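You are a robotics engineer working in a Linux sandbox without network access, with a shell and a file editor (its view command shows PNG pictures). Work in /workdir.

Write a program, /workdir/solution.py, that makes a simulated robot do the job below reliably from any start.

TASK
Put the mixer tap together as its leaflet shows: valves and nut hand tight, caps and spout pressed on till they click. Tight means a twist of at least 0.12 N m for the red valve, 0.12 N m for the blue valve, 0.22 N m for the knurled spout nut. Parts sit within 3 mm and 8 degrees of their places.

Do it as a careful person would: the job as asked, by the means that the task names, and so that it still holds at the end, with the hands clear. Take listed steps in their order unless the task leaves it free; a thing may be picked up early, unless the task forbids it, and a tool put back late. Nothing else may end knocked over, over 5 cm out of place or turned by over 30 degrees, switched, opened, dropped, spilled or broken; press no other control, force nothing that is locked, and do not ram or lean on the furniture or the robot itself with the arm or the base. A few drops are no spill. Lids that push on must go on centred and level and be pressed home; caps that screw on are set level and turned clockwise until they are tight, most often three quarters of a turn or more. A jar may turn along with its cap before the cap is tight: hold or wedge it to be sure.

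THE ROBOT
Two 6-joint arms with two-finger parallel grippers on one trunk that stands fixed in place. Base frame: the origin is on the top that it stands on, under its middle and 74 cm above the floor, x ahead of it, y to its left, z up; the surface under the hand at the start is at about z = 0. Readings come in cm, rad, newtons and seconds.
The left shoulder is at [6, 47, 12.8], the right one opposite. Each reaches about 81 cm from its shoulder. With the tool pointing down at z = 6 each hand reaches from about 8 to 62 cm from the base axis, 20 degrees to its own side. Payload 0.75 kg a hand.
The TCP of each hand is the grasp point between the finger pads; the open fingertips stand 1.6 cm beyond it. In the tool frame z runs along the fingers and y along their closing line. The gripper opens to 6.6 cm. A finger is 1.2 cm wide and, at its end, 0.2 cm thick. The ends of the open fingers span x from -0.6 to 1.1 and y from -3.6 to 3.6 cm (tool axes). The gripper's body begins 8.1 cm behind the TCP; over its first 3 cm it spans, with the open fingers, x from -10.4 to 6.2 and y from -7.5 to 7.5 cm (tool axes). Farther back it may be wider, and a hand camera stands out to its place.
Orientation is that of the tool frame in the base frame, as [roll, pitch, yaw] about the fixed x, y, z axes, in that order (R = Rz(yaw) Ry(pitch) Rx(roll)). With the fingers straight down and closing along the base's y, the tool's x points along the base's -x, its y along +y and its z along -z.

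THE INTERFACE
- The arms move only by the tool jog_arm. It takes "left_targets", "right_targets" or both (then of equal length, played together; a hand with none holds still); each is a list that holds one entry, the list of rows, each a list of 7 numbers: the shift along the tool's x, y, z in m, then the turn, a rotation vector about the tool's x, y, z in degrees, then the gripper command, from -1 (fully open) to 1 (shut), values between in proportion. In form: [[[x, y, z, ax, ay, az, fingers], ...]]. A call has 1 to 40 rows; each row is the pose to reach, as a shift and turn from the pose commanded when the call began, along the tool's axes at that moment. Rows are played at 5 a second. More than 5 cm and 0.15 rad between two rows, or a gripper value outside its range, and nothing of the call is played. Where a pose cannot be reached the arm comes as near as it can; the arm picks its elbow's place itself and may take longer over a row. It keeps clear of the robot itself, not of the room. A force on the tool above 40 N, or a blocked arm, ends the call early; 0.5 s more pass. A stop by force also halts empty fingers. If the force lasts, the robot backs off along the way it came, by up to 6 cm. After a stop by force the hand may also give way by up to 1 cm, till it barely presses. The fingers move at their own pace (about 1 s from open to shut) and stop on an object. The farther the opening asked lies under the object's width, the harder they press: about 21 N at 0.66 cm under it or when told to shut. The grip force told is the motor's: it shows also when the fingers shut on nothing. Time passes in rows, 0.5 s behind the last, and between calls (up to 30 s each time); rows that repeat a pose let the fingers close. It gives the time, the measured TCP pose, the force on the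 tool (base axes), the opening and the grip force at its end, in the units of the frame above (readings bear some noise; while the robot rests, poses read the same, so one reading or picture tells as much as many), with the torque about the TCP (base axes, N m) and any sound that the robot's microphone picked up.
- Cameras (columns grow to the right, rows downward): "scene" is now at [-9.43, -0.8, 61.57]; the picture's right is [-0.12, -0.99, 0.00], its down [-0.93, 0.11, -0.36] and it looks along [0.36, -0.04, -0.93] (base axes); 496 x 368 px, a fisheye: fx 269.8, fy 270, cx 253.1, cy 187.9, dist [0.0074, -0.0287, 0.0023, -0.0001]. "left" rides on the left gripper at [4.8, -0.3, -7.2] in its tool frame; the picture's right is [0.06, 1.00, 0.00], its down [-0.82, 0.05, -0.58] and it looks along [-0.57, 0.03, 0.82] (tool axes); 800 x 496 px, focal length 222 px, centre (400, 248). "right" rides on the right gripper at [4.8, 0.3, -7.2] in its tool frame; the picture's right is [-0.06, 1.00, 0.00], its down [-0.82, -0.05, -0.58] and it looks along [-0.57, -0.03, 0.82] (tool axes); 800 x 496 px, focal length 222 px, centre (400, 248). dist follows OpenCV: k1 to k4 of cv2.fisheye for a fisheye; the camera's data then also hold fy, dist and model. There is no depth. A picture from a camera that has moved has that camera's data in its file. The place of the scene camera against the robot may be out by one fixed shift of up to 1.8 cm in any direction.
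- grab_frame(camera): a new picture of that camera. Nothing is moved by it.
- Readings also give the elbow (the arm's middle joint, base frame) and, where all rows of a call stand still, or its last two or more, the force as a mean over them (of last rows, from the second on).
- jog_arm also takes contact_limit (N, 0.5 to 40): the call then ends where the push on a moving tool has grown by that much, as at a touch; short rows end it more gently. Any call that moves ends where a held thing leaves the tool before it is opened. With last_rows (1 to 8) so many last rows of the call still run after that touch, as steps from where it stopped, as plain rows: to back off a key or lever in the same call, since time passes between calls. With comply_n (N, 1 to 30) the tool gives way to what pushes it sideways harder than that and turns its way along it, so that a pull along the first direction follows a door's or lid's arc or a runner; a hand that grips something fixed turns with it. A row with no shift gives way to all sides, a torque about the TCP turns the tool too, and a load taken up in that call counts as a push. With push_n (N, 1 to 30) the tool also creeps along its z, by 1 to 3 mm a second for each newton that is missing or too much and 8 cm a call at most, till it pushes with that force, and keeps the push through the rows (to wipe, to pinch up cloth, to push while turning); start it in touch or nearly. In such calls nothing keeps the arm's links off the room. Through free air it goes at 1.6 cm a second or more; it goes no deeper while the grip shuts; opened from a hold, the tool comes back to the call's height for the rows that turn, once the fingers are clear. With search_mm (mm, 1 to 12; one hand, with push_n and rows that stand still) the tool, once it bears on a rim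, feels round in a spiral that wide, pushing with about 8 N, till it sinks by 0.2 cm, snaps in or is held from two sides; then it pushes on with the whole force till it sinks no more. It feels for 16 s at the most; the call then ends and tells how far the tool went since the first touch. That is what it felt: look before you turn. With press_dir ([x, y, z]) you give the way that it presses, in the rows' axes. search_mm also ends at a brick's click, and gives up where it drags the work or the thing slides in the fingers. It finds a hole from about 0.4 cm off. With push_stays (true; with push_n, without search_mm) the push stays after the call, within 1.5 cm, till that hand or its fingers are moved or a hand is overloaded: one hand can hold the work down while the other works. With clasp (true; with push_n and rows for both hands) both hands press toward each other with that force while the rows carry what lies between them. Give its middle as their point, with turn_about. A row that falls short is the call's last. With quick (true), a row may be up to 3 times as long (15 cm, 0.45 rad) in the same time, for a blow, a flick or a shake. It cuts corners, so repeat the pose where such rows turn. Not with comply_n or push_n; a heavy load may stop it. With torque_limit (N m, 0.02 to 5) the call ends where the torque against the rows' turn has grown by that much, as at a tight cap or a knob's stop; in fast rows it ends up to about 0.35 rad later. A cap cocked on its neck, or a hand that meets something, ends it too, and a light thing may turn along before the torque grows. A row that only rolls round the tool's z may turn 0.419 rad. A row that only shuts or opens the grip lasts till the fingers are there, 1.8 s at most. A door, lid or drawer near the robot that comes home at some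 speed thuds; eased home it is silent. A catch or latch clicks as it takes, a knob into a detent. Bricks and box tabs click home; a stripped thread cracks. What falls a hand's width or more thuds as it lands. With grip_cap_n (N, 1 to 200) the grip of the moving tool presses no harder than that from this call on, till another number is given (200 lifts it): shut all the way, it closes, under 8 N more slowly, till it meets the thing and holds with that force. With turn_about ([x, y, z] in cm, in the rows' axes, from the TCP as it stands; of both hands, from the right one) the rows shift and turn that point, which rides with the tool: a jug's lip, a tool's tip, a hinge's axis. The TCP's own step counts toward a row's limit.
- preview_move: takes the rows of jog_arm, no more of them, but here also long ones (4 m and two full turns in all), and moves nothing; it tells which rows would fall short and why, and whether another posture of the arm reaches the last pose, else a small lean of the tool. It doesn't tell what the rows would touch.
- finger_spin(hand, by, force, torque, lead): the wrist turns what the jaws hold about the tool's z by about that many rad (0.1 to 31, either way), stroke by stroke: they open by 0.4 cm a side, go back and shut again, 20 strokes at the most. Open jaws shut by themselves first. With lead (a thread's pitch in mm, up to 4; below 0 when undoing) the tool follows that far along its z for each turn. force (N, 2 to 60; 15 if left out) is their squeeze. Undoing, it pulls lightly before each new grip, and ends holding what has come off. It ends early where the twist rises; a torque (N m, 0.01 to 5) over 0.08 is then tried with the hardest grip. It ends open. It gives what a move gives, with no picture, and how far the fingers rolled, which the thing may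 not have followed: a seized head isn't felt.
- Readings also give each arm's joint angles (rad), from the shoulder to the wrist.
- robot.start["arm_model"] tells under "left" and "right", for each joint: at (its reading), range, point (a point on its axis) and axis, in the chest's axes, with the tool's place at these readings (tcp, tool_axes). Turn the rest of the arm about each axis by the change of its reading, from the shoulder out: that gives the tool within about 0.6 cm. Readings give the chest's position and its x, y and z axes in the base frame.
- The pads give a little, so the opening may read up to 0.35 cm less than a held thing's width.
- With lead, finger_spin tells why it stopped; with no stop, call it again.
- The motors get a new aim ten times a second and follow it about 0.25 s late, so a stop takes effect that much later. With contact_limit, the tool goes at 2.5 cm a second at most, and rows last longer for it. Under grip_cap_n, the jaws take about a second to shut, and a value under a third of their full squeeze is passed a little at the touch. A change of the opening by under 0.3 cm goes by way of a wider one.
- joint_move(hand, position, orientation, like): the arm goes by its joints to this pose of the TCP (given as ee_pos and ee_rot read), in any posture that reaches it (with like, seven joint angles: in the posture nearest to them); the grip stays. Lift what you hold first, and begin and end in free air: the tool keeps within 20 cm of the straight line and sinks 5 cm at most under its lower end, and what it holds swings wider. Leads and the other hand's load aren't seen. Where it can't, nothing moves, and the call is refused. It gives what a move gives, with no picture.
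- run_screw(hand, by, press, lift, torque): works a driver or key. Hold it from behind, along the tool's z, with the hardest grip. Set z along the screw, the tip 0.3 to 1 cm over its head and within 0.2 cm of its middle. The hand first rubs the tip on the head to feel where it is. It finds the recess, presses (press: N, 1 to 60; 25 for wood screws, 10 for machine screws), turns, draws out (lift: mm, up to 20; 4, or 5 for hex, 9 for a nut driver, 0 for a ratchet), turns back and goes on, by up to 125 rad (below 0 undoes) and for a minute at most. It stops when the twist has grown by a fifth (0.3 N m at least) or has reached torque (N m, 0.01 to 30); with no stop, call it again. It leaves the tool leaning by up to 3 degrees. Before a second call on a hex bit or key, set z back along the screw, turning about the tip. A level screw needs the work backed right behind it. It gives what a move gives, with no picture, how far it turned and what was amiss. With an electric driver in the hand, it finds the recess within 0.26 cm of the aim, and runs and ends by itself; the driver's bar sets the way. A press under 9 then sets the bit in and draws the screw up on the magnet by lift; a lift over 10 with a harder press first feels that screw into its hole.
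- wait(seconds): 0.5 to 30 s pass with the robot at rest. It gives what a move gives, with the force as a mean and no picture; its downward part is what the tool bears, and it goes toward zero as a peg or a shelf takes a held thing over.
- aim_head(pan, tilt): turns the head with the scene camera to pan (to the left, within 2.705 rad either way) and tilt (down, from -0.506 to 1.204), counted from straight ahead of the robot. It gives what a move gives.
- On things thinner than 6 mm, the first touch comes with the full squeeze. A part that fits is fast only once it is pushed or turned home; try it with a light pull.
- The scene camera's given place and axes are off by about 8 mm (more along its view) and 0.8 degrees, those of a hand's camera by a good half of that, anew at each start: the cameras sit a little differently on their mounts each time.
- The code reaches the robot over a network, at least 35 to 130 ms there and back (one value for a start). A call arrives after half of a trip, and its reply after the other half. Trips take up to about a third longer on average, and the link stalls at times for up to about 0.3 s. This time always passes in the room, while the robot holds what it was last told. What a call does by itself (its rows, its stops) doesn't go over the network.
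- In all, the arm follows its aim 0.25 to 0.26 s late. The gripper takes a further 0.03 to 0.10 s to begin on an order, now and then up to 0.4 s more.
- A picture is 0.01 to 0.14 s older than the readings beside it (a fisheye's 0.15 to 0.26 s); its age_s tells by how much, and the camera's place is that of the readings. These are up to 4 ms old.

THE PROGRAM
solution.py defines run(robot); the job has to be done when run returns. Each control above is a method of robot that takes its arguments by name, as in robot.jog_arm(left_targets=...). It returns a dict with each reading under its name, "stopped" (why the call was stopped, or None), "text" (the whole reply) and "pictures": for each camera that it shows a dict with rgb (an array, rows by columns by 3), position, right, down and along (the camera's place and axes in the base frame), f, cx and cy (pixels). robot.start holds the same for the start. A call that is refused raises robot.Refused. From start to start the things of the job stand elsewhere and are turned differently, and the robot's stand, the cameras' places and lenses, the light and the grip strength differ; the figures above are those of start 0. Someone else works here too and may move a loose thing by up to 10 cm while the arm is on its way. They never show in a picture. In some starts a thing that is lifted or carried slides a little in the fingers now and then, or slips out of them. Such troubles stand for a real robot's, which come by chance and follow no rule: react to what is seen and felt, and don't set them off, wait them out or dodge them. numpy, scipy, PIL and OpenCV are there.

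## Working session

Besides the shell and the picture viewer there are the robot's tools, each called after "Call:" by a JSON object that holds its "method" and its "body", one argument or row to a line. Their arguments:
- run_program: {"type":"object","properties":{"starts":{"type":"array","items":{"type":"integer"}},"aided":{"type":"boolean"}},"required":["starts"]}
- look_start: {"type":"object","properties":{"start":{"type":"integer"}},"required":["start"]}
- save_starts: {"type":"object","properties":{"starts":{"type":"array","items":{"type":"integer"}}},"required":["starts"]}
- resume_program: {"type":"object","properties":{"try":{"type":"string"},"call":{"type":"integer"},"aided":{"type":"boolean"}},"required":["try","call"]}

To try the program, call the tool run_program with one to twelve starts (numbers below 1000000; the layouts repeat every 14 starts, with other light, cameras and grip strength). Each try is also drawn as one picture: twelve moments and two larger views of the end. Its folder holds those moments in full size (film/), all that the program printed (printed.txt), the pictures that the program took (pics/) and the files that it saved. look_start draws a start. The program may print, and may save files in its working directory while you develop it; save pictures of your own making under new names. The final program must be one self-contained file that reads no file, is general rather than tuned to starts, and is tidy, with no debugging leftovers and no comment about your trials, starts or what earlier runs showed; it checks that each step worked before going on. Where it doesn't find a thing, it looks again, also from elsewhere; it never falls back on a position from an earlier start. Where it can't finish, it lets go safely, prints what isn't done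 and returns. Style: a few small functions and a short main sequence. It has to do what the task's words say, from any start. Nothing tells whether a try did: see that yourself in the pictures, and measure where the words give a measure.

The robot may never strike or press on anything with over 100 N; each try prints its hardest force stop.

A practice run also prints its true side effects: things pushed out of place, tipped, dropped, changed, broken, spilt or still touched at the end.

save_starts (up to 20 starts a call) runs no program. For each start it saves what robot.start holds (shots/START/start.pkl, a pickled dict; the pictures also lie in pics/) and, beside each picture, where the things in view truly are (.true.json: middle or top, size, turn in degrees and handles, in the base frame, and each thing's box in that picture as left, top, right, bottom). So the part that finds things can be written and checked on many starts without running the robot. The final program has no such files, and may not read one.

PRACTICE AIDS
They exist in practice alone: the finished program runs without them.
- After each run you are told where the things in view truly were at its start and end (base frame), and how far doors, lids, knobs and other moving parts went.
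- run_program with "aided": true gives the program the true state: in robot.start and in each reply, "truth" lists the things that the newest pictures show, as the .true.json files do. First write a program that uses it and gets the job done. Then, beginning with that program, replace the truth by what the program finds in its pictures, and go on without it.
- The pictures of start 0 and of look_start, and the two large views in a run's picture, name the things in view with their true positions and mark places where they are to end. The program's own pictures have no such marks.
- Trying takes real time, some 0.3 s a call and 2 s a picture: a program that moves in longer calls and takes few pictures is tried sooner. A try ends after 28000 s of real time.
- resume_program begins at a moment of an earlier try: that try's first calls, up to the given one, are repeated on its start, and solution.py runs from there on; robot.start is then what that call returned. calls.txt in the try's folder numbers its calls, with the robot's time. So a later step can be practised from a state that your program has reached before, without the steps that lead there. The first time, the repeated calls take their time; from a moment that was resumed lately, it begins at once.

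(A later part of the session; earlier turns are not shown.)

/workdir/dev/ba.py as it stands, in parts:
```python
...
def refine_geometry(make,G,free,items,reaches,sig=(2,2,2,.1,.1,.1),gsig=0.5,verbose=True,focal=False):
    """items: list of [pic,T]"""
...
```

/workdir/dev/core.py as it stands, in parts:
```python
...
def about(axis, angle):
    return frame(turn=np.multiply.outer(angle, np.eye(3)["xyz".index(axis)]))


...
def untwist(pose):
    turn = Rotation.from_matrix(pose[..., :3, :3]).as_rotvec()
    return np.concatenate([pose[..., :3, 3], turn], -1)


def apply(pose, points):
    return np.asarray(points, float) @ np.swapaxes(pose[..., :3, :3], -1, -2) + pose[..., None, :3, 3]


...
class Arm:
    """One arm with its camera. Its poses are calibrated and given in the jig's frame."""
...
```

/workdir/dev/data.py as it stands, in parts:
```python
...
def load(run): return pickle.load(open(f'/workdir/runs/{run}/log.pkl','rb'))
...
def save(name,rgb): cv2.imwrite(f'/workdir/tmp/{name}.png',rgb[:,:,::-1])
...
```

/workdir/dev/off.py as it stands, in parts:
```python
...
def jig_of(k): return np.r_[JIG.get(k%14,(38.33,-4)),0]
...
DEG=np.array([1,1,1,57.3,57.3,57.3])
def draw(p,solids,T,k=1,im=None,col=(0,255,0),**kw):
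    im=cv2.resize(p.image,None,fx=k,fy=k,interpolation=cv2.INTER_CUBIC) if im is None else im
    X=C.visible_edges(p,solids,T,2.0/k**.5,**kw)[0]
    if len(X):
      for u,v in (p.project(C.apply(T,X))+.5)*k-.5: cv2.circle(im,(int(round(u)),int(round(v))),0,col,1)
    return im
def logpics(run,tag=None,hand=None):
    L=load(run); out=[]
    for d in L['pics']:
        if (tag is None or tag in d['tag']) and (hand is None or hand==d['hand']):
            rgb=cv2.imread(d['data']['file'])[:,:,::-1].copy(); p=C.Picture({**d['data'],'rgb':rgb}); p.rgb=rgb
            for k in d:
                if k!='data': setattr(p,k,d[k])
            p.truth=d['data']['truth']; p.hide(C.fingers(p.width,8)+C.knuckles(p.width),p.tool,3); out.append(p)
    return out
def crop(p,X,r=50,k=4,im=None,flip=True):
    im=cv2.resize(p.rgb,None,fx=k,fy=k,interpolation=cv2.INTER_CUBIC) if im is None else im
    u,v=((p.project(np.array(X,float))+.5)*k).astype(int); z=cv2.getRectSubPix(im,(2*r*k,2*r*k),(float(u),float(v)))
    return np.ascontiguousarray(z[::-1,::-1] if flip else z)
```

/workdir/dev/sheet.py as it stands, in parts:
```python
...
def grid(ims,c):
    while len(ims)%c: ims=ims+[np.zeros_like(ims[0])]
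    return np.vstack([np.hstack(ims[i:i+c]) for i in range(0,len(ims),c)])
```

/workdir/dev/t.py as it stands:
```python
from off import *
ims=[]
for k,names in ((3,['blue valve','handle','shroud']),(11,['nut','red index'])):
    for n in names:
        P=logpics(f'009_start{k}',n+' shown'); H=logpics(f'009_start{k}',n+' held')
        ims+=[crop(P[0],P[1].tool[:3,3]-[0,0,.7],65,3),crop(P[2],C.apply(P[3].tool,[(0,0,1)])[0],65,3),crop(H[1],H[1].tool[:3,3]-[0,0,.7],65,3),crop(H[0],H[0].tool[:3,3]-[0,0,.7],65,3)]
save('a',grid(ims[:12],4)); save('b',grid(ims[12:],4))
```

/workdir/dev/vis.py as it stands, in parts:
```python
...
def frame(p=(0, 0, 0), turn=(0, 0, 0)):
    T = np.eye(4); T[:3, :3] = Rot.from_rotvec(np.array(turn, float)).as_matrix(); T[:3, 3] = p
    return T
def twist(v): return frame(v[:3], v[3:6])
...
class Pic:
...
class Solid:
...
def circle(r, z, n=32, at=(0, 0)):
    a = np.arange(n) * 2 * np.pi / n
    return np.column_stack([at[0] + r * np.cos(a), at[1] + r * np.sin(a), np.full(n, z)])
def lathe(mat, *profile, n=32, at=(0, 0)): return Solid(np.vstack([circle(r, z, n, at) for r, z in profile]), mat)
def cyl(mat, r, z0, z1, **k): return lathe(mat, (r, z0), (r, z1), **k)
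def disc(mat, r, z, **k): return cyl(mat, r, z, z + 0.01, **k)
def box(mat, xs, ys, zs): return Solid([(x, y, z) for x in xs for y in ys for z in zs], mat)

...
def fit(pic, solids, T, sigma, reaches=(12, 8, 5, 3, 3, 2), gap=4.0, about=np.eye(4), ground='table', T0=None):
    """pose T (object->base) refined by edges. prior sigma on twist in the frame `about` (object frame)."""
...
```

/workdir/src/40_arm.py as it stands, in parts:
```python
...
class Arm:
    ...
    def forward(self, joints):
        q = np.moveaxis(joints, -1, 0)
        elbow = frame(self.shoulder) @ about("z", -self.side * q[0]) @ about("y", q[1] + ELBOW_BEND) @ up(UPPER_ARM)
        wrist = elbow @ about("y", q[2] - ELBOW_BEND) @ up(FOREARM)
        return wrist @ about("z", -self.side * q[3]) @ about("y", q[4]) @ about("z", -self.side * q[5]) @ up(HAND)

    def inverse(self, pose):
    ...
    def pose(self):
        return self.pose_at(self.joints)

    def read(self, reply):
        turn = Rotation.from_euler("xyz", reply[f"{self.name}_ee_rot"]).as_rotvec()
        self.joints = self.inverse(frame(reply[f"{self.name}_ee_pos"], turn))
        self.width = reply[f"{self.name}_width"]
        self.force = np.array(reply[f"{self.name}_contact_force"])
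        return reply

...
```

```bash
cd /workdir && python - <<'E'
s=open('dev/off.py').read()
s=s.replace("    L=load(run); out=[]\n","    L=load(run); out=[]; files=picfiles(run,L)\n").replace("d['data']['file']","files[d['n']]")
s+='''def picfiles(run,L):
    fs=sorted((f for f in glob.glob(f'/workdir/runs/{run}/pics/*.png') if int(os.path.basename(f).split('_')[0])>0),key=lambda f:int(os.path.basename(f).split('_')[0]))
    ns=[c['n'] for c in L['calls'] if c['name']=='grab_frame']
    return dict(zip(ns[::-1],fs[::-1]))
'''
open('dev/off.py','w').write(s)
E
python dev/t.py
```

```text
(no output)
```

View /workdir/tmp/a.png

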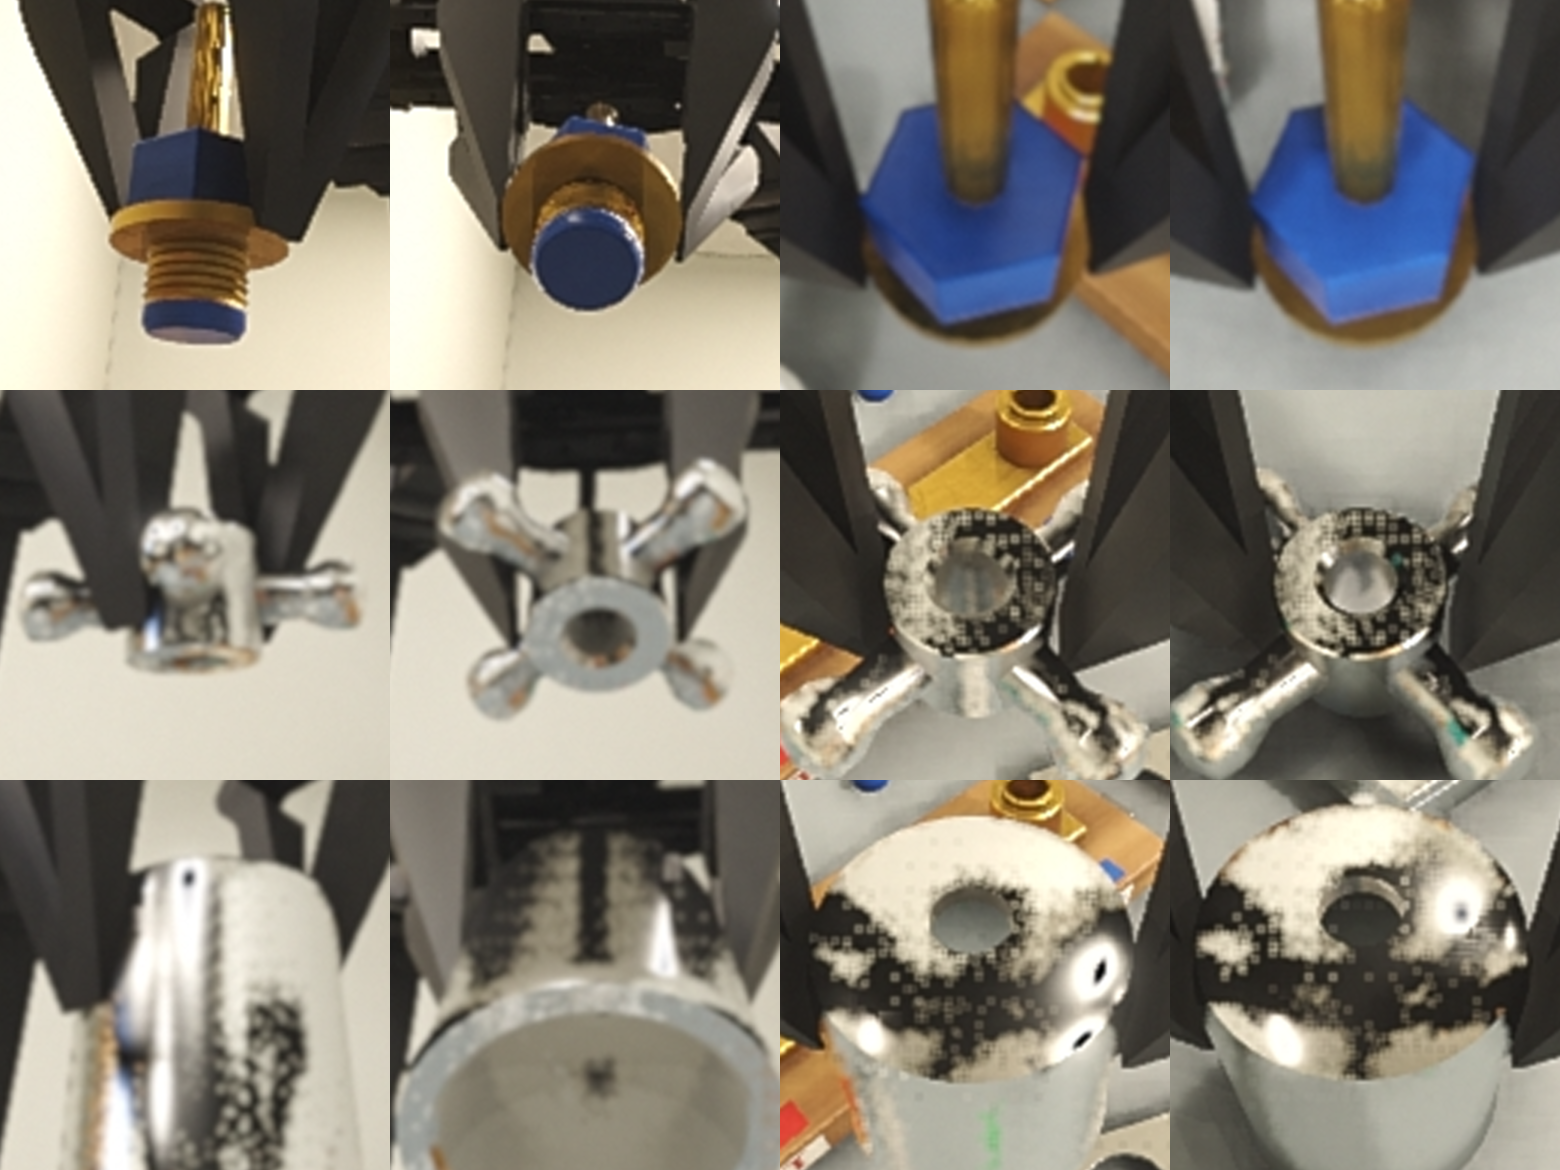

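View /workdir/tmp/b.png

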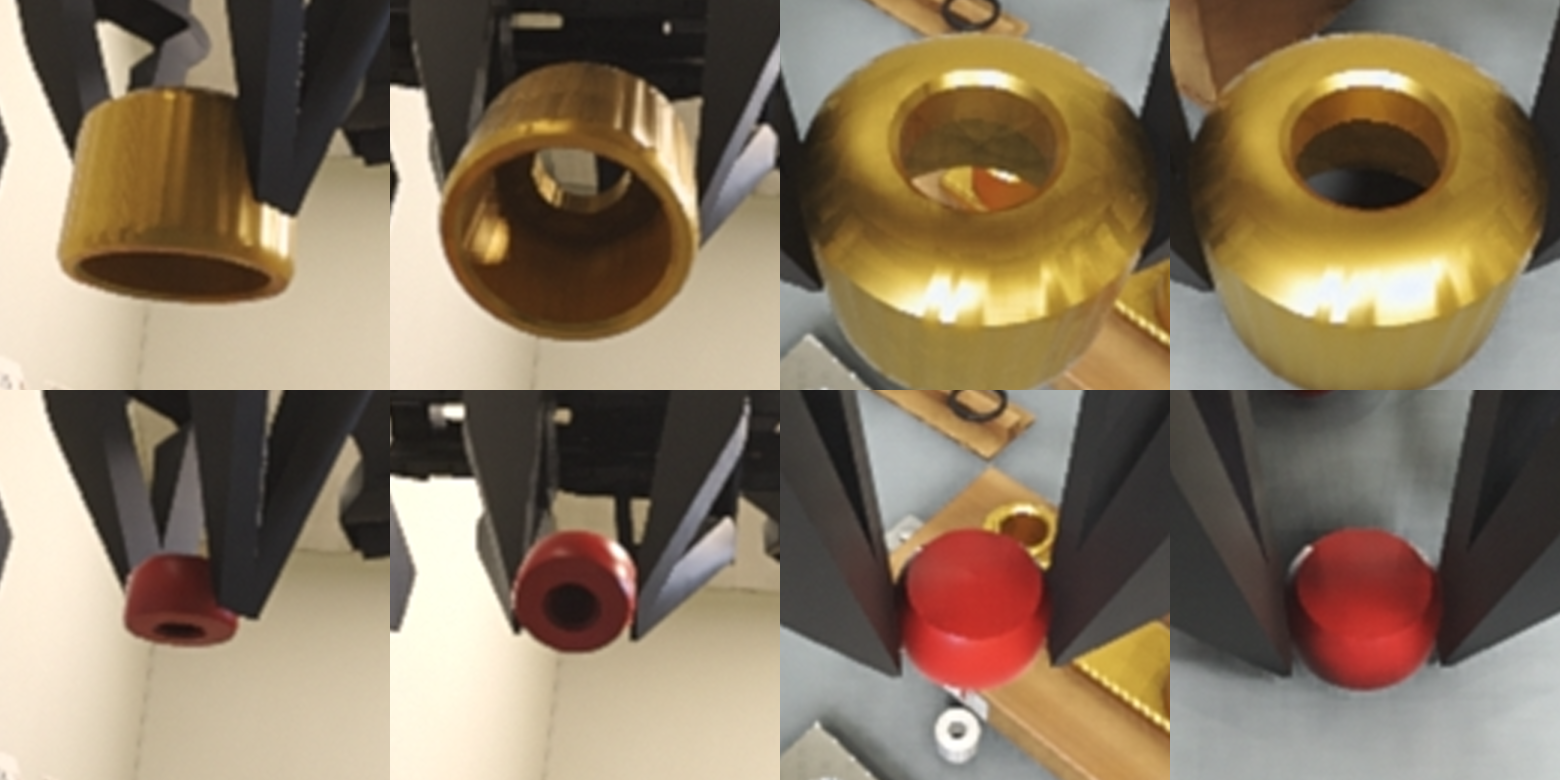

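```bash
cd /workdir && cat > dev/t.py <<'E'
from off import *
f=lambda p:np.ascontiguousarray(p.rgb[::-1,::-1])
P=logpics('009_start8','plate'); S=logpics('009_start8','spout'); R=logpics('009_start11','seal')
print([(p.tag,p.hand) for p in P])
save('a',grid([f(P[3])[100:,100:700],f(P[6])[:396,100:700],f(R[1])[100:,100:700],f(R[-1])[100:,100:700]]+[f(p)[:396,100:700] for p in S[:2]],3))
E
python dev/t.py
```

```text
[('plate table', 'right'), ('plate table', 'right'), ('plate held', 'right'), ('plate held', 'right'), ('plate shown', 'left'), ('plate shown', 'right'), ('plate shown', 'left'), ('plate shown', 'right'), ('plate shown', 'left'), ('plate shown', 'left')]
```

View /workdir/tmp/a.png

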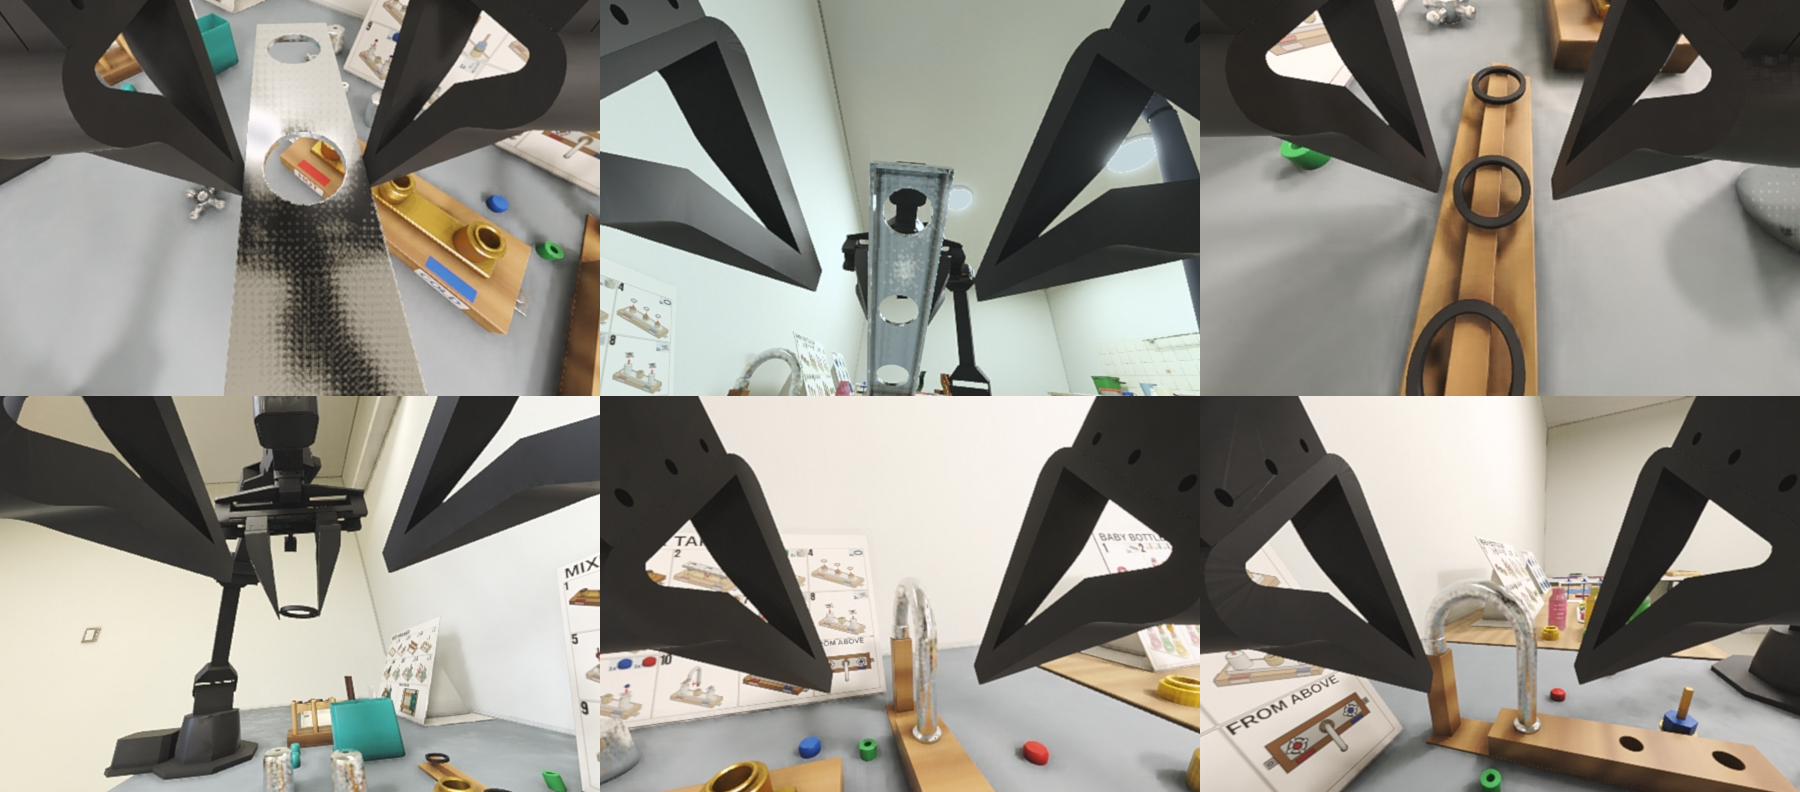

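```bash
cd /workdir && cat > dev/meas.py <<'E'
from off import *
import vis as V
from vis import cyl,lathe,disc,box,Solid,circle
from ba import refine_geometry
def old(p):
    o=V.Pic({**p.data,'rgb':p.rgb}); o.T=p.pose.copy(); o.free=p.free; o.src=p; return o
ns=lambda G:type('G',(),G)
def valve(G,col='blue'):
    g=ns(G); return [lathe(col,(g.rp-.08,0),(g.rp,.08),(g.rp,g.zp)),cyl('brass',g.rs,g.zp,g.f0),cyl('brass',1.55,g.f0,g.f1),cyl(col,g.R,g.f1,g.zh,n=6),disc('rim',g.R,g.zh,n=6),cyl('brass',g.r,g.zh,6.6)]
def rod(r,a,b,z,k,r2=None):
    X=np.vstack([circle(r,a,12),circle(r2 or r,b,12)])[:,[2,0,1]]+[0,0,z]; return Solid(X@C.about('z',k*np.pi/2)[:3,:3].T,'any')
def handle(G):
    g=ns(G); return [cyl('chrome',g.R,0,2),disc('rim',g.R,2),disc('any',g.r,2.01)]+[rod(g.rs,g.R-.1,g.L,g.z,k) for k in range(4)]+[rod(g.rk,g.L,g.E,g.z,k,g.re) for k in range(4)]
def shroud(G):
    g=ns(G); return [lathe('chrome',(2.2,0),(g.r1,g.z1)),lathe('rim',(g.r1,g.z1),(g.r2,5)),disc('any',g.r,5)]
def nut(G):
    g=ns(G); return [lathe('brass',(2.08,0),(2.2,.15),(2.2,g.z1)),lathe('rim',(2.2,g.z1),(g.r2,3.2)),disc('any',g.r,g.zr+.01)]
def cap(G):
    g=ns(G); return [lathe('red',(1.1,0),(1.1,g.z1),(g.r2,g.z2),(g.r3,1.25))]
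def plate(G):
    g=ns(G); return [box('chrome',(-g.L,g.L),(-2.6,2.6),(0,1.3)),box('rim',(-g.L,g.L),(-2.6,2.6),(1.3,1.31))]+[Solid(circle(g.r,1.31,at=(x,0)).tolist()+circle(g.r,1.32,at=(x,0)).tolist(),'any') for x in(-g.sp,0,g.sp)]
def spout(G):
    g=ns(G); S=[cyl('chrome',g.rc,g.c0,g.c1),cyl('chrome',g.r,g.c1,g.za)]
    sec=lambda a:C.apply(C.frame((g.R,0,g.za))@C.about('y',a)@C.frame((-g.R,0,0)),circle(g.r,0,16))
    A=np.linspace(0,np.pi,9)
    S+=[Solid(np.vstack([sec(a),sec(b)]),'chrome') for a,b in zip(A,A[1:])]
    return S+[cyl('chrome',g.r,g.zo,g.za,at=(2*g.R,0))]
def start(p,name,k):
    c=[t for t in p.truth or [] if name in t['name']]
    if not c: return None
    t=min(c,key=lambda t:np.linalg.norm(np.array(t['centre'])-jig_of(k)-p.pose[:3,3])); return t
JOBS=dict(valve=(valve,dict(rp=.85,zp=.4,rs=.85,f0=1.45,f1=1.7,R=1.33,zh=3.0,r=.4),[(3,'blue valve')],6.6),
 handle=(handle,dict(R=1.05,r=.5,rs=.36,L=2.1,z=1.15,rk=.5,E=2.85,re=.5),[(3,'handle'),(13,'handle')],2),
 shroud=(shroud,dict(r1=1.95,z1=4.6,r2=1.2,r=.5),[(3,'shroud')],5),nut=(nut,dict(z1=2.7,r2=1.4,r=.9,zr=3.2),[(11,'nut')],3.2),
 cap=(cap,dict(z1=.5,r2=.9,z2=1.05,r3=.4),[(11,'red index')],1.25),plate=(plate,dict(L=12.3,r=1.8,sp=9),[(8,'plate')],1.3))
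if __name__=='__main__':
  ims=[]
  for nm in sys.argv[1:]:
    mk,G,src,H=JOBS[nm]; items=[]
    for k,name in src:
        for p in logpics(f'009_start{k}',name):
            t=start(p,name,k)
            if t is None or t['tilt']>5: continue
            T=C.frame(np.array(t['centre'])-jig_of(k)-[0,0,H/2],[0,0,np.radians(t['yaw'])]); o=old(p); best=(0,)
            if np.linalg.norm(T[:3,3]-p.pose[:3,3])>22: continue
            for tr in range(12):
                T0=T@C.twist(np.random.default_rng(tr).normal(size=6)*[.15,.15,.15,0,0,.5*(nm=='valve')]*(tr>0))
                T2,q,E=V.fit(o,mk(G),T0,[.4,.4,.4,.02,.02,.3],reaches=(8,5,3,2),gap=3)
                if q>best[0]: best=(q,T2)
            if best[0]>.2: items.append([o,best[1],[.3,.3,.3,.01,.01,.1]])
    qs=refine_geometry(mk,G,[k for k in G if k!='zr'],items,(4,3,3,2,2,2),gsig=.2); print(nm,np.array(qs))
    for i in np.linspace(0,len(items)-1,5).round().astype(int):
        o,T,_=items[i]; r=150 if nm=='plate' else 75; kk=1 if nm=='plate' else 2
        ims.append(crop(o.src,C.apply(T,[(0,0,H/2)])[0],r,kk,V.draw(o,mk(G),T,k=kk,col=(255,0,255),gap=3)))
  save('a',grid(ims,5))
E
python dev/meas.py valve handle shroud nut cap plate
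```

```text
Traceback (most recent call last):
  File "/workdir/dev/meas.py", line 44, in <module>
    T=C.frame(np.array(t['centre'])-jig_of(k)-[0,0,H/2],[0,0,np.radians(t['yaw'])]); o=old(p); best=(0,)
                                                                                       ~~~^^^
  File "/workdir/dev/meas.py", line 6, in old
    o=V.Pic({**p.data,'rgb':p.rgb}); o.T=p.pose.copy(); o.free=p.free; o.src=p; return o
               ^^^^^^
AttributeError: 'Picture' object has no attribute 'data'
```

View /workdir/tmp/a.png

```text
The path /workdir/tmp/a.png does not exist. Please provide a valid path.
```

```bash
cd /workdir && sed -i "s/                if k!='data': setattr(p,k,d\[k\])/                setattr(p,k,d[k])/" dev/off.py && python dev/meas.py valve handle shroud nut cap plate
```

```text
0.542 {'rp': 0.82, 'zp': 0.35, 'rs': 0.84, 'f0': 1.48, 'f1': 1.77, 'R': 1.4, 'zh': 3.14, 'r': 0.38} [221.5 221.5]
valve [0.56 0.5  0.52 0.5  0.52 0.5  0.56 0.68]
0.402 {'R': 1.09, 'r': 0.52, 'rs': 0.39, 'L': 2.16, 'z': 1.08, 'rk': 0.52, 'E': 2.9, 're': 0.52} [221.5 221.5]
handle [0.41 0.38 0.41 0.39 0.36 0.39 0.37 0.43 0.47 0.42 0.42 0.37 0.31 0.33 0.51 0.47]
0.411 {'r1': 1.95, 'z1': 4.7, 'r2': 1.47, 'r': 0.49} [221.5 221.5]
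shroud [0.42 0.42 0.44 0.45 0.34 0.44 0.36 0.42]
0.511 {'z1': 2.89, 'r2': 1.71, 'r': 0.94} [221.5 221.5]
nut [0.59 0.55 0.55 0.47 0.45 0.47 0.46 0.55]
0.642 {'z1': 0.63, 'r2': 0.93, 'z2': 1.13, 'r3': 0.29} [221.5 221.5]
cap [0.74 0.65 0.74 0.67 0.54 0.67 0.56 0.57]
0.541 {'L': 12.14, 'r': 1.79, 'sp': 8.97} [221.5 221.5]
plate [0.58 0.57 0.56 0.48 0.57 0.49]
```

View /workdir/tmp/a.png

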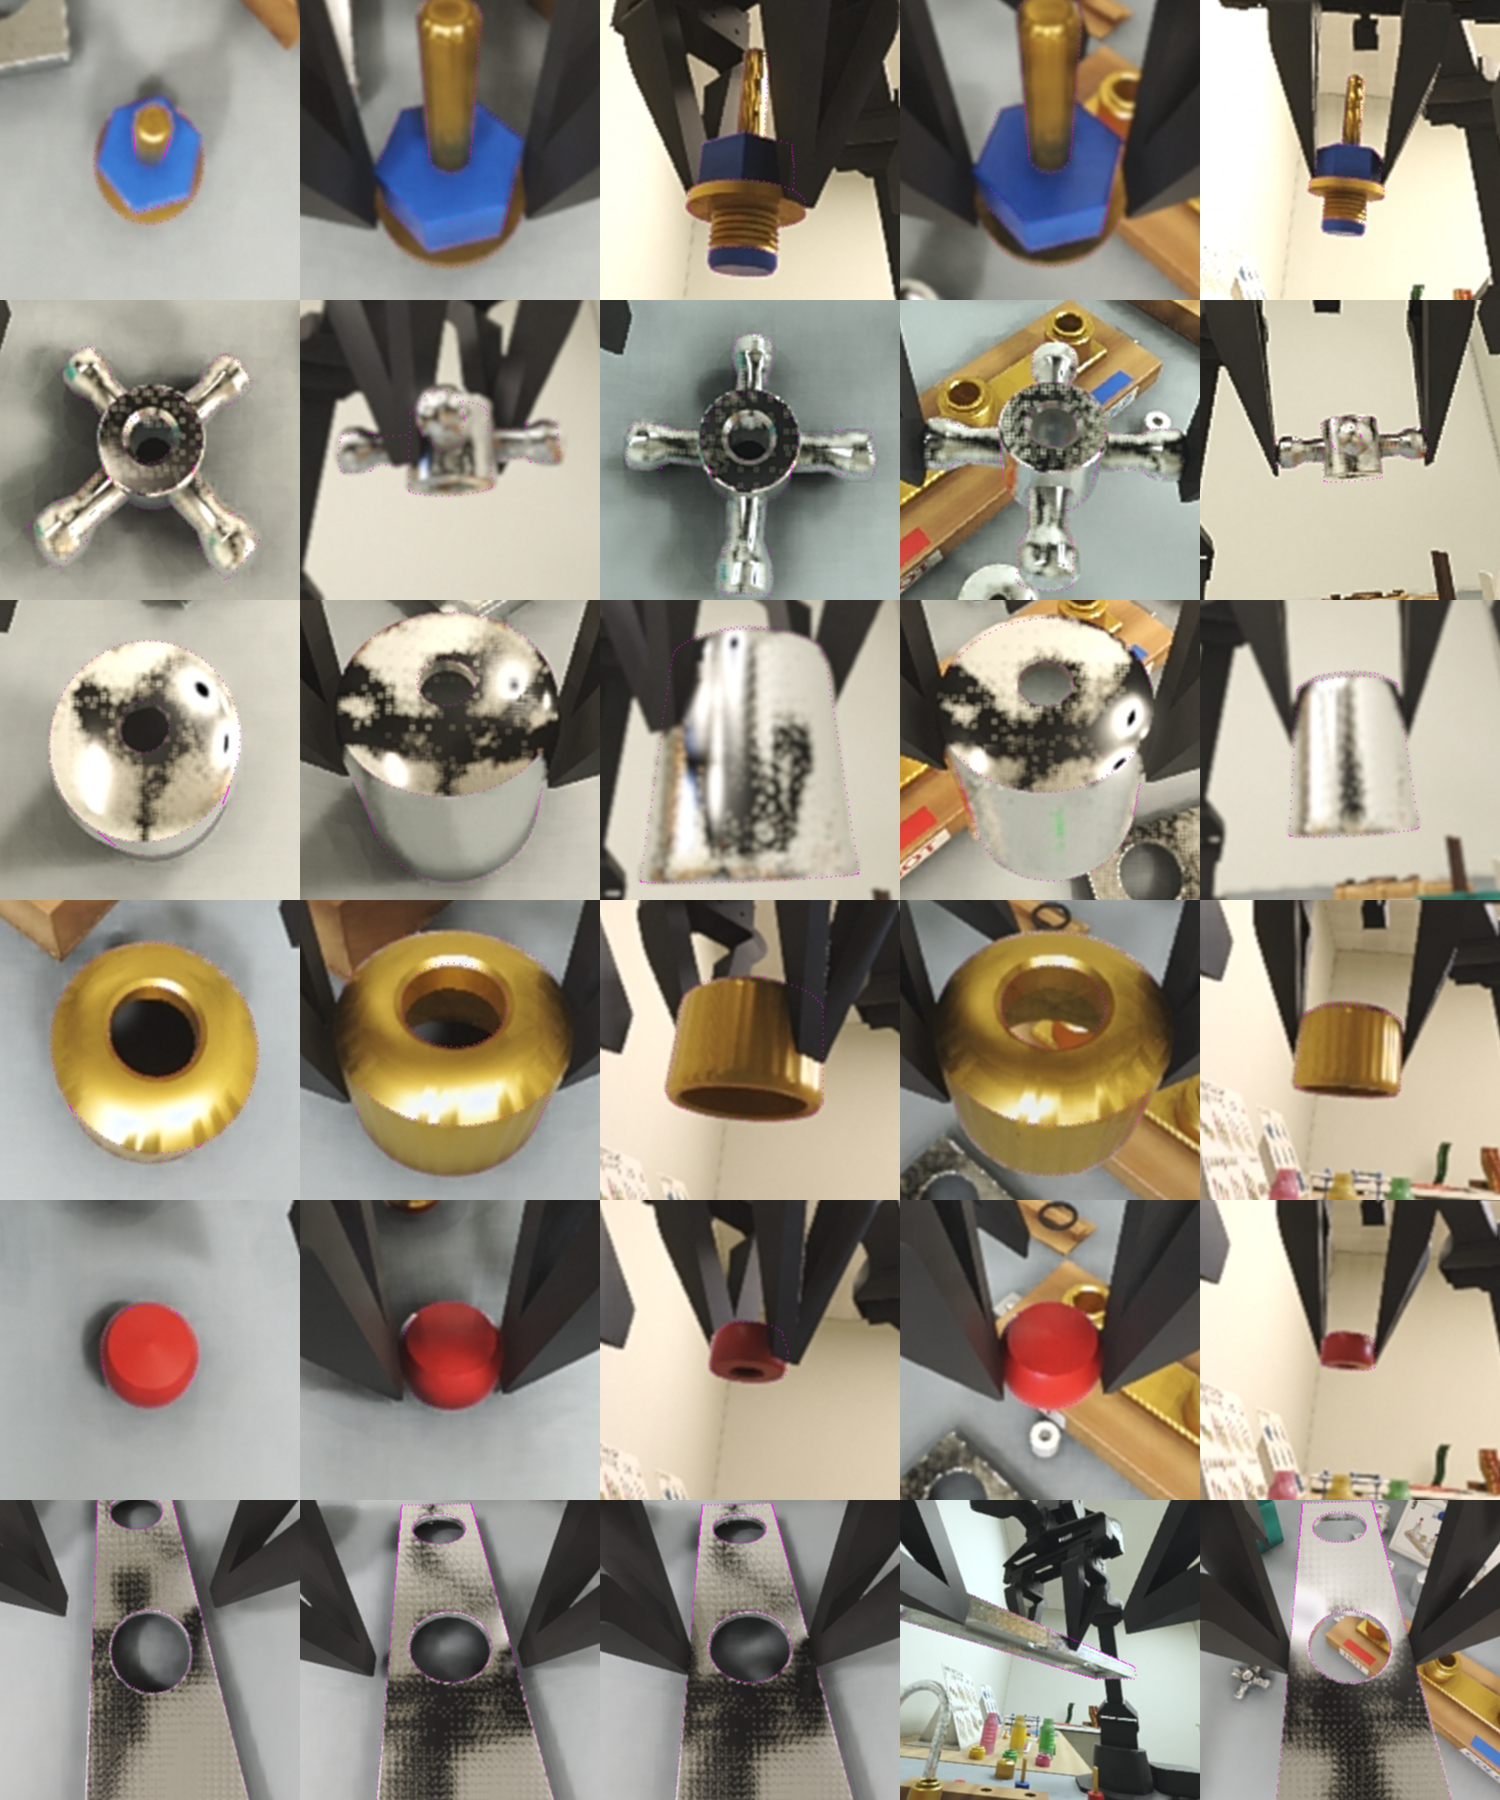

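```bash
cd /workdir
cat > dev/t.py <<'E'
from meas import *
G=dict(rc=1.35,c0=2.7,c1=3.1,r=.95,za=11.8,R=4.9,zo=10.5)
P=[old(p) for p in logpics('009_start8','spout')]; T0=C.frame((47.9-6.05+1.35-38.33,-22.5,0))
items=[[o,T0,[.3,.3,.15,.005,.005,.02]] for o in P]
for it in items: it[1]=V.fit(it[0],spout(G),T0,[.3,.3,.15,.005,.005,.02],reaches=(8,6))[0]
for it in items: it[2]=[.05,.05,.02,.002,.002,.005]; it[1]=T0
qs=refine_geometry(spout,G,list(G),items,(8,6,4,3,3,2,2,2),gsig=.3); print(qs)
for it in items: print(C.untwist(it[1])*DEG)
save('a',grid([crop(o.src,C.apply(T,[(4,0,10)])[0],120,2,V.draw(o,spout(G),T,k=2,col=(255,0,255),gap=2)) for o,T,_ in items],3))
E
python dev/t.py; cat > dev/servo.py <<'E'
from off import *
def moves(run):
    L=load(run); out=[]
    class R: start={**L['calls'][0]['r']}
    for h in SIDE:
        a=C.Arm.__new__(C.Arm); a.name=h; a.side=1 if h=='left' else -1; a.shoulder=np.array([6,47*a.side,12.8]); a.read(R.start); cmd=None; prev=None; first=True
        cmd=a.forward(a.joints); epoch=0
        for c in L['calls'][1:]:
            if c['name']=='jog_arm' and h+'_targets' in c['kw']:
                rows=np.array(c['kw'][h+'_targets'][0]); tw=np.c_[rows[:,:3]*100,np.radians(rows[:,3:6])]; q0=a.joints
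                cs=a.inverse(cmd@C.twist(np.vstack([np.zeros(6),tw]))); a.read(c['r']); cmd=cmd@C.twist(tw[-1])
                if c['r']['stopped'] or any('reach' in k for k in c['r']): break
                out.append(dict(run=run,h=h,q=a.joints,c=cs[-1],dq=a.joints-q0,dc=cs[-1]-cs[max(-3,-len(cs))],kw=[k for k in c['kw'] if 'targ' not in k],n=len(rows)))
    return out
if __name__=='__main__':
  for k in (3,11,13,8):
    M=moves(f'009_start{k}')
    for h in SIDE:
        m=[x for x in M if x['h']==h]; e=np.array([x['q']-x['c'] for x in m])*1000; q=np.array([x['q'] for x in m]); dq=np.array([x['dq'] for x in m]); dc=np.array([x['dc'] for x in m])
        s=''
        for j in range(6):
            ok=(abs(dq[:,j])>.01)&(np.sign(dq[:,j])==np.sign(dc[:,j])); w=np.sign(dq[ok,j])
            lever=(np.sin(q[:,1]+.196)+.8*np.sin(q[:,1]+q[:,2]))[ok]
            A=np.c_[np.ones(len(w)),-w]
            if j==1: A=np.c_[A,lever,-w*lever]
            x=np.linalg.lstsq(A,e[ok,j],rcond=None)[0]; s+=f' j{j} {x.round(1)} {np.std(e[ok,j]-A@x):.1f}'
        print(k,h[0],len(m),s)
E
python dev/servo.py
```

```text
0.361 {'rc': 1.33, 'c0': 3.01, 'c1': 3.19, 'r': 0.93, 'za': 11.76, 'R': 4.83, 'zo': 10.19} [221.5 221.5]
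[np.float64(0.3148527935890612), np.float64(0.3424778928829448), np.float64(0.4125326991557657), np.float64(0.389744028871382), np.float64(0.3455402716198471)]
[  4.91 -22.48  -0.    -0.06   0.07  -0.22]
[  4.95 -22.5   -0.02   0.     0.18  -0.27]
[  5.04 -22.55   0.01   0.14   0.14  -0.34]
[  4.88 -22.51  -0.    -0.07  -0.03   0.16]
[  4.94 -22.51   0.     0.06   0.06  -0.23]
3 l 26  j0 [-2.1  1. ] 5.1 j1 [-20.5   4.6  20.7  12.4] 6.5 j2 [0.7 9.8] 8.6 j3 [-0.6  5.4] 6.5 j4 [1.  5.9] 5.2 j5 [-3.1  4.7] 6.3
3 r 22  j0 [1.2 1.8] 2.8 j1 [-11.   10.1  17.5   5.2] 3.9 j2 [-0.7  7.2] 7.6 j3 [-2.8  2.9] 5.2 j4 [0.9 5.4] 6.2 j5 [1.6 5.8] 4.4
11 l 30  j0 [-4.   2.1] 6.1 j1 [-17.2   6.8  29.   11.4] 11.3 j2 [-9.1  6.2] 13.9 j3 [1.4 7.6] 8.4 j4 [6.4 5.8] 7.3 j5 [-7.6  5.1] 9.1
11 r 22  j0 [2.2 3. ] 2.2 j1 [-15.8  12.3  22.6   7. ] 3.9 j2 [2.4 9.6] 5.4 j3 [-6.5  3. ] 4.9 j4 [1.1 5.6] 4.4 j5 [4.3 4.4] 5.4
13 l 26  j0 [-1.8  2. ] 6.2 j1 [-14.4   9.3  15.1   6.2] 6.4 j2 [-0.1  5.7] 9.0 j3 [0.8 4.4] 6.5 j4 [-0.4  2.7] 6.3 j5 [-2.6  3.9] 6.3
13 r 22  j0 [1.9 3.6] 5.1 j1 [-15.5   8.8  21.1   6.9] 3.3 j2 [-2.   7.4] 6.1 j3 [-4.7  2.2] 3.1 j4 [3.2 5. ] 6.3 j5 [4.  3.2] 5.7
8 l 18  j0 [-2.2  2.4] 8.4 j1 [-4.6  0.5  8.4 15.7] 5.8 j2 [4.  9.3] 6.3 j3 [3.4 6.3] 7.2 j4 [1.3 6.8] 5.3 j5 [-3.2  5.3] 8.7
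8 r 22  j0 [-1.   2.7] 2.4 j1 [-27.2  14.3  29.2   6.7] 4.6 j2 [2.4 6.8] 7.8 j3 [-2.2  2.3] 3.4 j4 [-0.2  5.5] 6.8 j5 [-0.2  5.2] 4.5
```

View /workdir/tmp/a.png

```text
The path /workdir/tmp/a.png does not exist. Please provide a valid path.
```

```bash
cd /workdir && cat > dev/t.py <<'E'
from servo import *
from scipy.optimize import least_squares
class R: pass
def mk(h):
    a=C.Arm.__new__(C.Arm); a.name=h; a.side=1 if h=='left' else -1; a.shoulder=np.array([6,47*a.side,12.8]); return a
G=[]
for k in (3,11,13,8):
    M=moves(f'009_start{k}')
    for h in SIDE:
        m=[x for x in M if x['h']==h]; a=mk(h); G.append((k,a,*[np.array([x[key] for x in m]) for key in ('q','c','dq','dc')],m))
def model(x,q,w):
    f=np.sin(q[:,1]+q[:,2]); u=np.sin(q[:,1]+.196); l=u+x[0]*f
    s=np.zeros((len(q),6)); d=np.zeros((len(q),6))
    s[:,1]=x[1]+x[2]*l; s[:,2]=x[3]+x[4]*f; d[:,0]=x[5]; d[:,1]=x[6]+x[7]*l; d[:,2]=x[8]+x[9]*f; d[:,3:]=x[10:13]
    return s-w*d
def res(x,show=False):
    out=[]
    for i,(k,a,q,c,dq,dc,m) in enumerate(G):
        P=a.forward(c); P0=P[0]; c2=a.inverse(P0@C.twist(x[13+7*i:19+7*i]*[1,1,1,.01,.01,.01])@C.inv(P0)@P); w=np.sign(dq)
        ok=(abs(dq)>.01)&(np.sign(dq)==np.sign(dc)); r=((q-c2)*1000-model(x,q,w*(1+x[19+7*i])))*ok; out.append(r.ravel()); out.append([x[19+7*i]*5])
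        if show: print(k,a.name,np.sqrt((r**2).sum(0)/ok.sum(0)),x[13+7*i:20+7*i])
        if show and i==3:
            for j in range(len(q)): print(r[j].round(1),(dq[j]*1000).round(),m[j]['kw'],m[j]['n'])
    return np.concatenate(out)
x=least_squares(res,np.r_[.8,0,16,7,0,3,18,0,9,0,3,4.5,4.5,np.zeros(7*len(G))],loss='soft_l1',f_scale=2).x
print(x[:13]); res(x,True)
E
python dev/t.py
```

```text
[ 0.1   8.   20.81  3.5   3.21  3.26 14.52  9.19 14.4  -5.76  3.23  5.41  5.63]
3 left [2.83 6.77 8.92 5.89 5.13 3.84] [ 0.18  0.11 -0.31  1.19 -1.86 -0.03  0.02]
3 right [1.97 4.2  6.4  3.46 5.43 3.17] [ 0.06 -0.   -0.24 -0.42 -1.41  0.05  0.02]
11 left [ 3.65 12.12 14.06  6.73  7.5   6.3 ] [-0.2   0.16 -0.17  1.12 -1.18  0.47 -0.15]
11 right [2.69 4.29 5.79 3.93 3.93 5.33] [ 0.09 -0.01 -0.27  0.03 -1.25  0.11  0.07]
[ 6.5  1.8  0.1  0.  -2.7  5.3] [-200. -406.  482.    0.  -99. -596.] [] 6
[-0.7 -1.6  4.1  0.  -6.3 -2.7] [ 251.  554. -393.    2. -142. -402.] [] 6
[-2.1  1.1 -4.1  2.5  2.5 -3.3] [ 199.  263. -311.  -29.   14.  806.] [] 8
[-0.1  4.8 -7.2  2.1  6.2 -1. ] [ 161.   21.  211. -103. -276.  516.] [] 5
[-2.4  3.8 -0.   5.7  4.1 -2.5] [ -157.    26.    -9.    42.    88. -1561.] [] 15
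[-0.7 -2.3 -1.   0.9 -1.2  2. ] [-108.  -59.   98.   30. -103. -983.] [] 9
[ 0.1  3.4 -4.   6.8  2.6 -4.8] [ 209. -365.  520. -151. -478. 1933.] [] 18
[-0.  -0.9 -1.3 -2.1  1.9  0.3] [ -94.  411. -669.  236.  568. 1140.] [] 13
[ 3.5 -3.  -1.4 -2.2 -2.5  1.2] [   38.   240.  -254.   -26.   142. -1176.] [] 12
[ 0.7  5.   0.1  1.6 -4.1 -0.2] [ -498. -1069.   810.   -50.   141.  -368.] [] 14
[-1.3 -0.   0.  -4.1  0.7 -1.9] [ 295.    9.  301.  -12. -304.  -40.] [] 4
[ 5.6 -7.9  1.9  0.   6.2  0. ] [  11.  251.  266.    9. -530.    7.] [] 5
[-0.  -1.9 -0.9  0.   0.  -0. ] [ -9. -59.  63.   1.  -7.  -9.] [] 1
[ 0.  -1.4  2.3 -5.4 -0.1 15. ] [   2.   75.   46.  -12. -110.   22.] ['contact_limit'] 3
[ 0.  0.  0. -0. -0.  0.] [-1.  5.  0. -0. -5. -0.] [] 1
[ 0.   1.5  2.2  3.7 -3.6 -4. ] [  -2. -280. -375.   14.  638.  -23.] [] 6
[ -0.8 -13.2  22.3   0.   -7.9   1.7] [  404.  1066. -1372.     3.   320.   352.] [] 11
[-0.2  0.8  3.  -4.5 -2.6  1.6] [ -105.  -396.   726.   363.  -832. -1024.] [] 10
[ 3.1 -0.1 -3.3 -4.2  1.2  3.8] [ 114.  399. -750. -368.  838. 1024.] [] 10
[-0.   4.3  1.4  0.  -0.  -2.9] [  -7.   11.   12.    2.   -3. -775.] [] 8
[-2.4 -2.2  2.1 -0.  -0.  -5.9] [ -400. -1082.  1383.    -3.  -312.   425.] [] 11
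[ 0.  -1.6  4.9 -0.  -3.6 12.3] [   1.  254.  355.   -8. -602.   23.] [] 6
13 left [5.27 7.42 7.97 6.15 5.45 4.37] [ 0.14  0.12 -0.28  1.26 -1.62  0.03 -0.19]
13 right [5.   3.06 4.89 1.83 5.3  6.17] [ 0.11  0.01 -0.35 -0.22 -1.44  0.07 -0.03]
8 left [4.04 5.03 5.56 4.68 4.08 4.6 ] [ 0.18  0.12 -0.24  1.15 -1.75  0.15  0.07]
8 right [2.24 4.83 7.46 2.67 6.47 3.19] [ 0.1  -0.09 -0.22 -0.71 -1.58  0.05  0.09]
```

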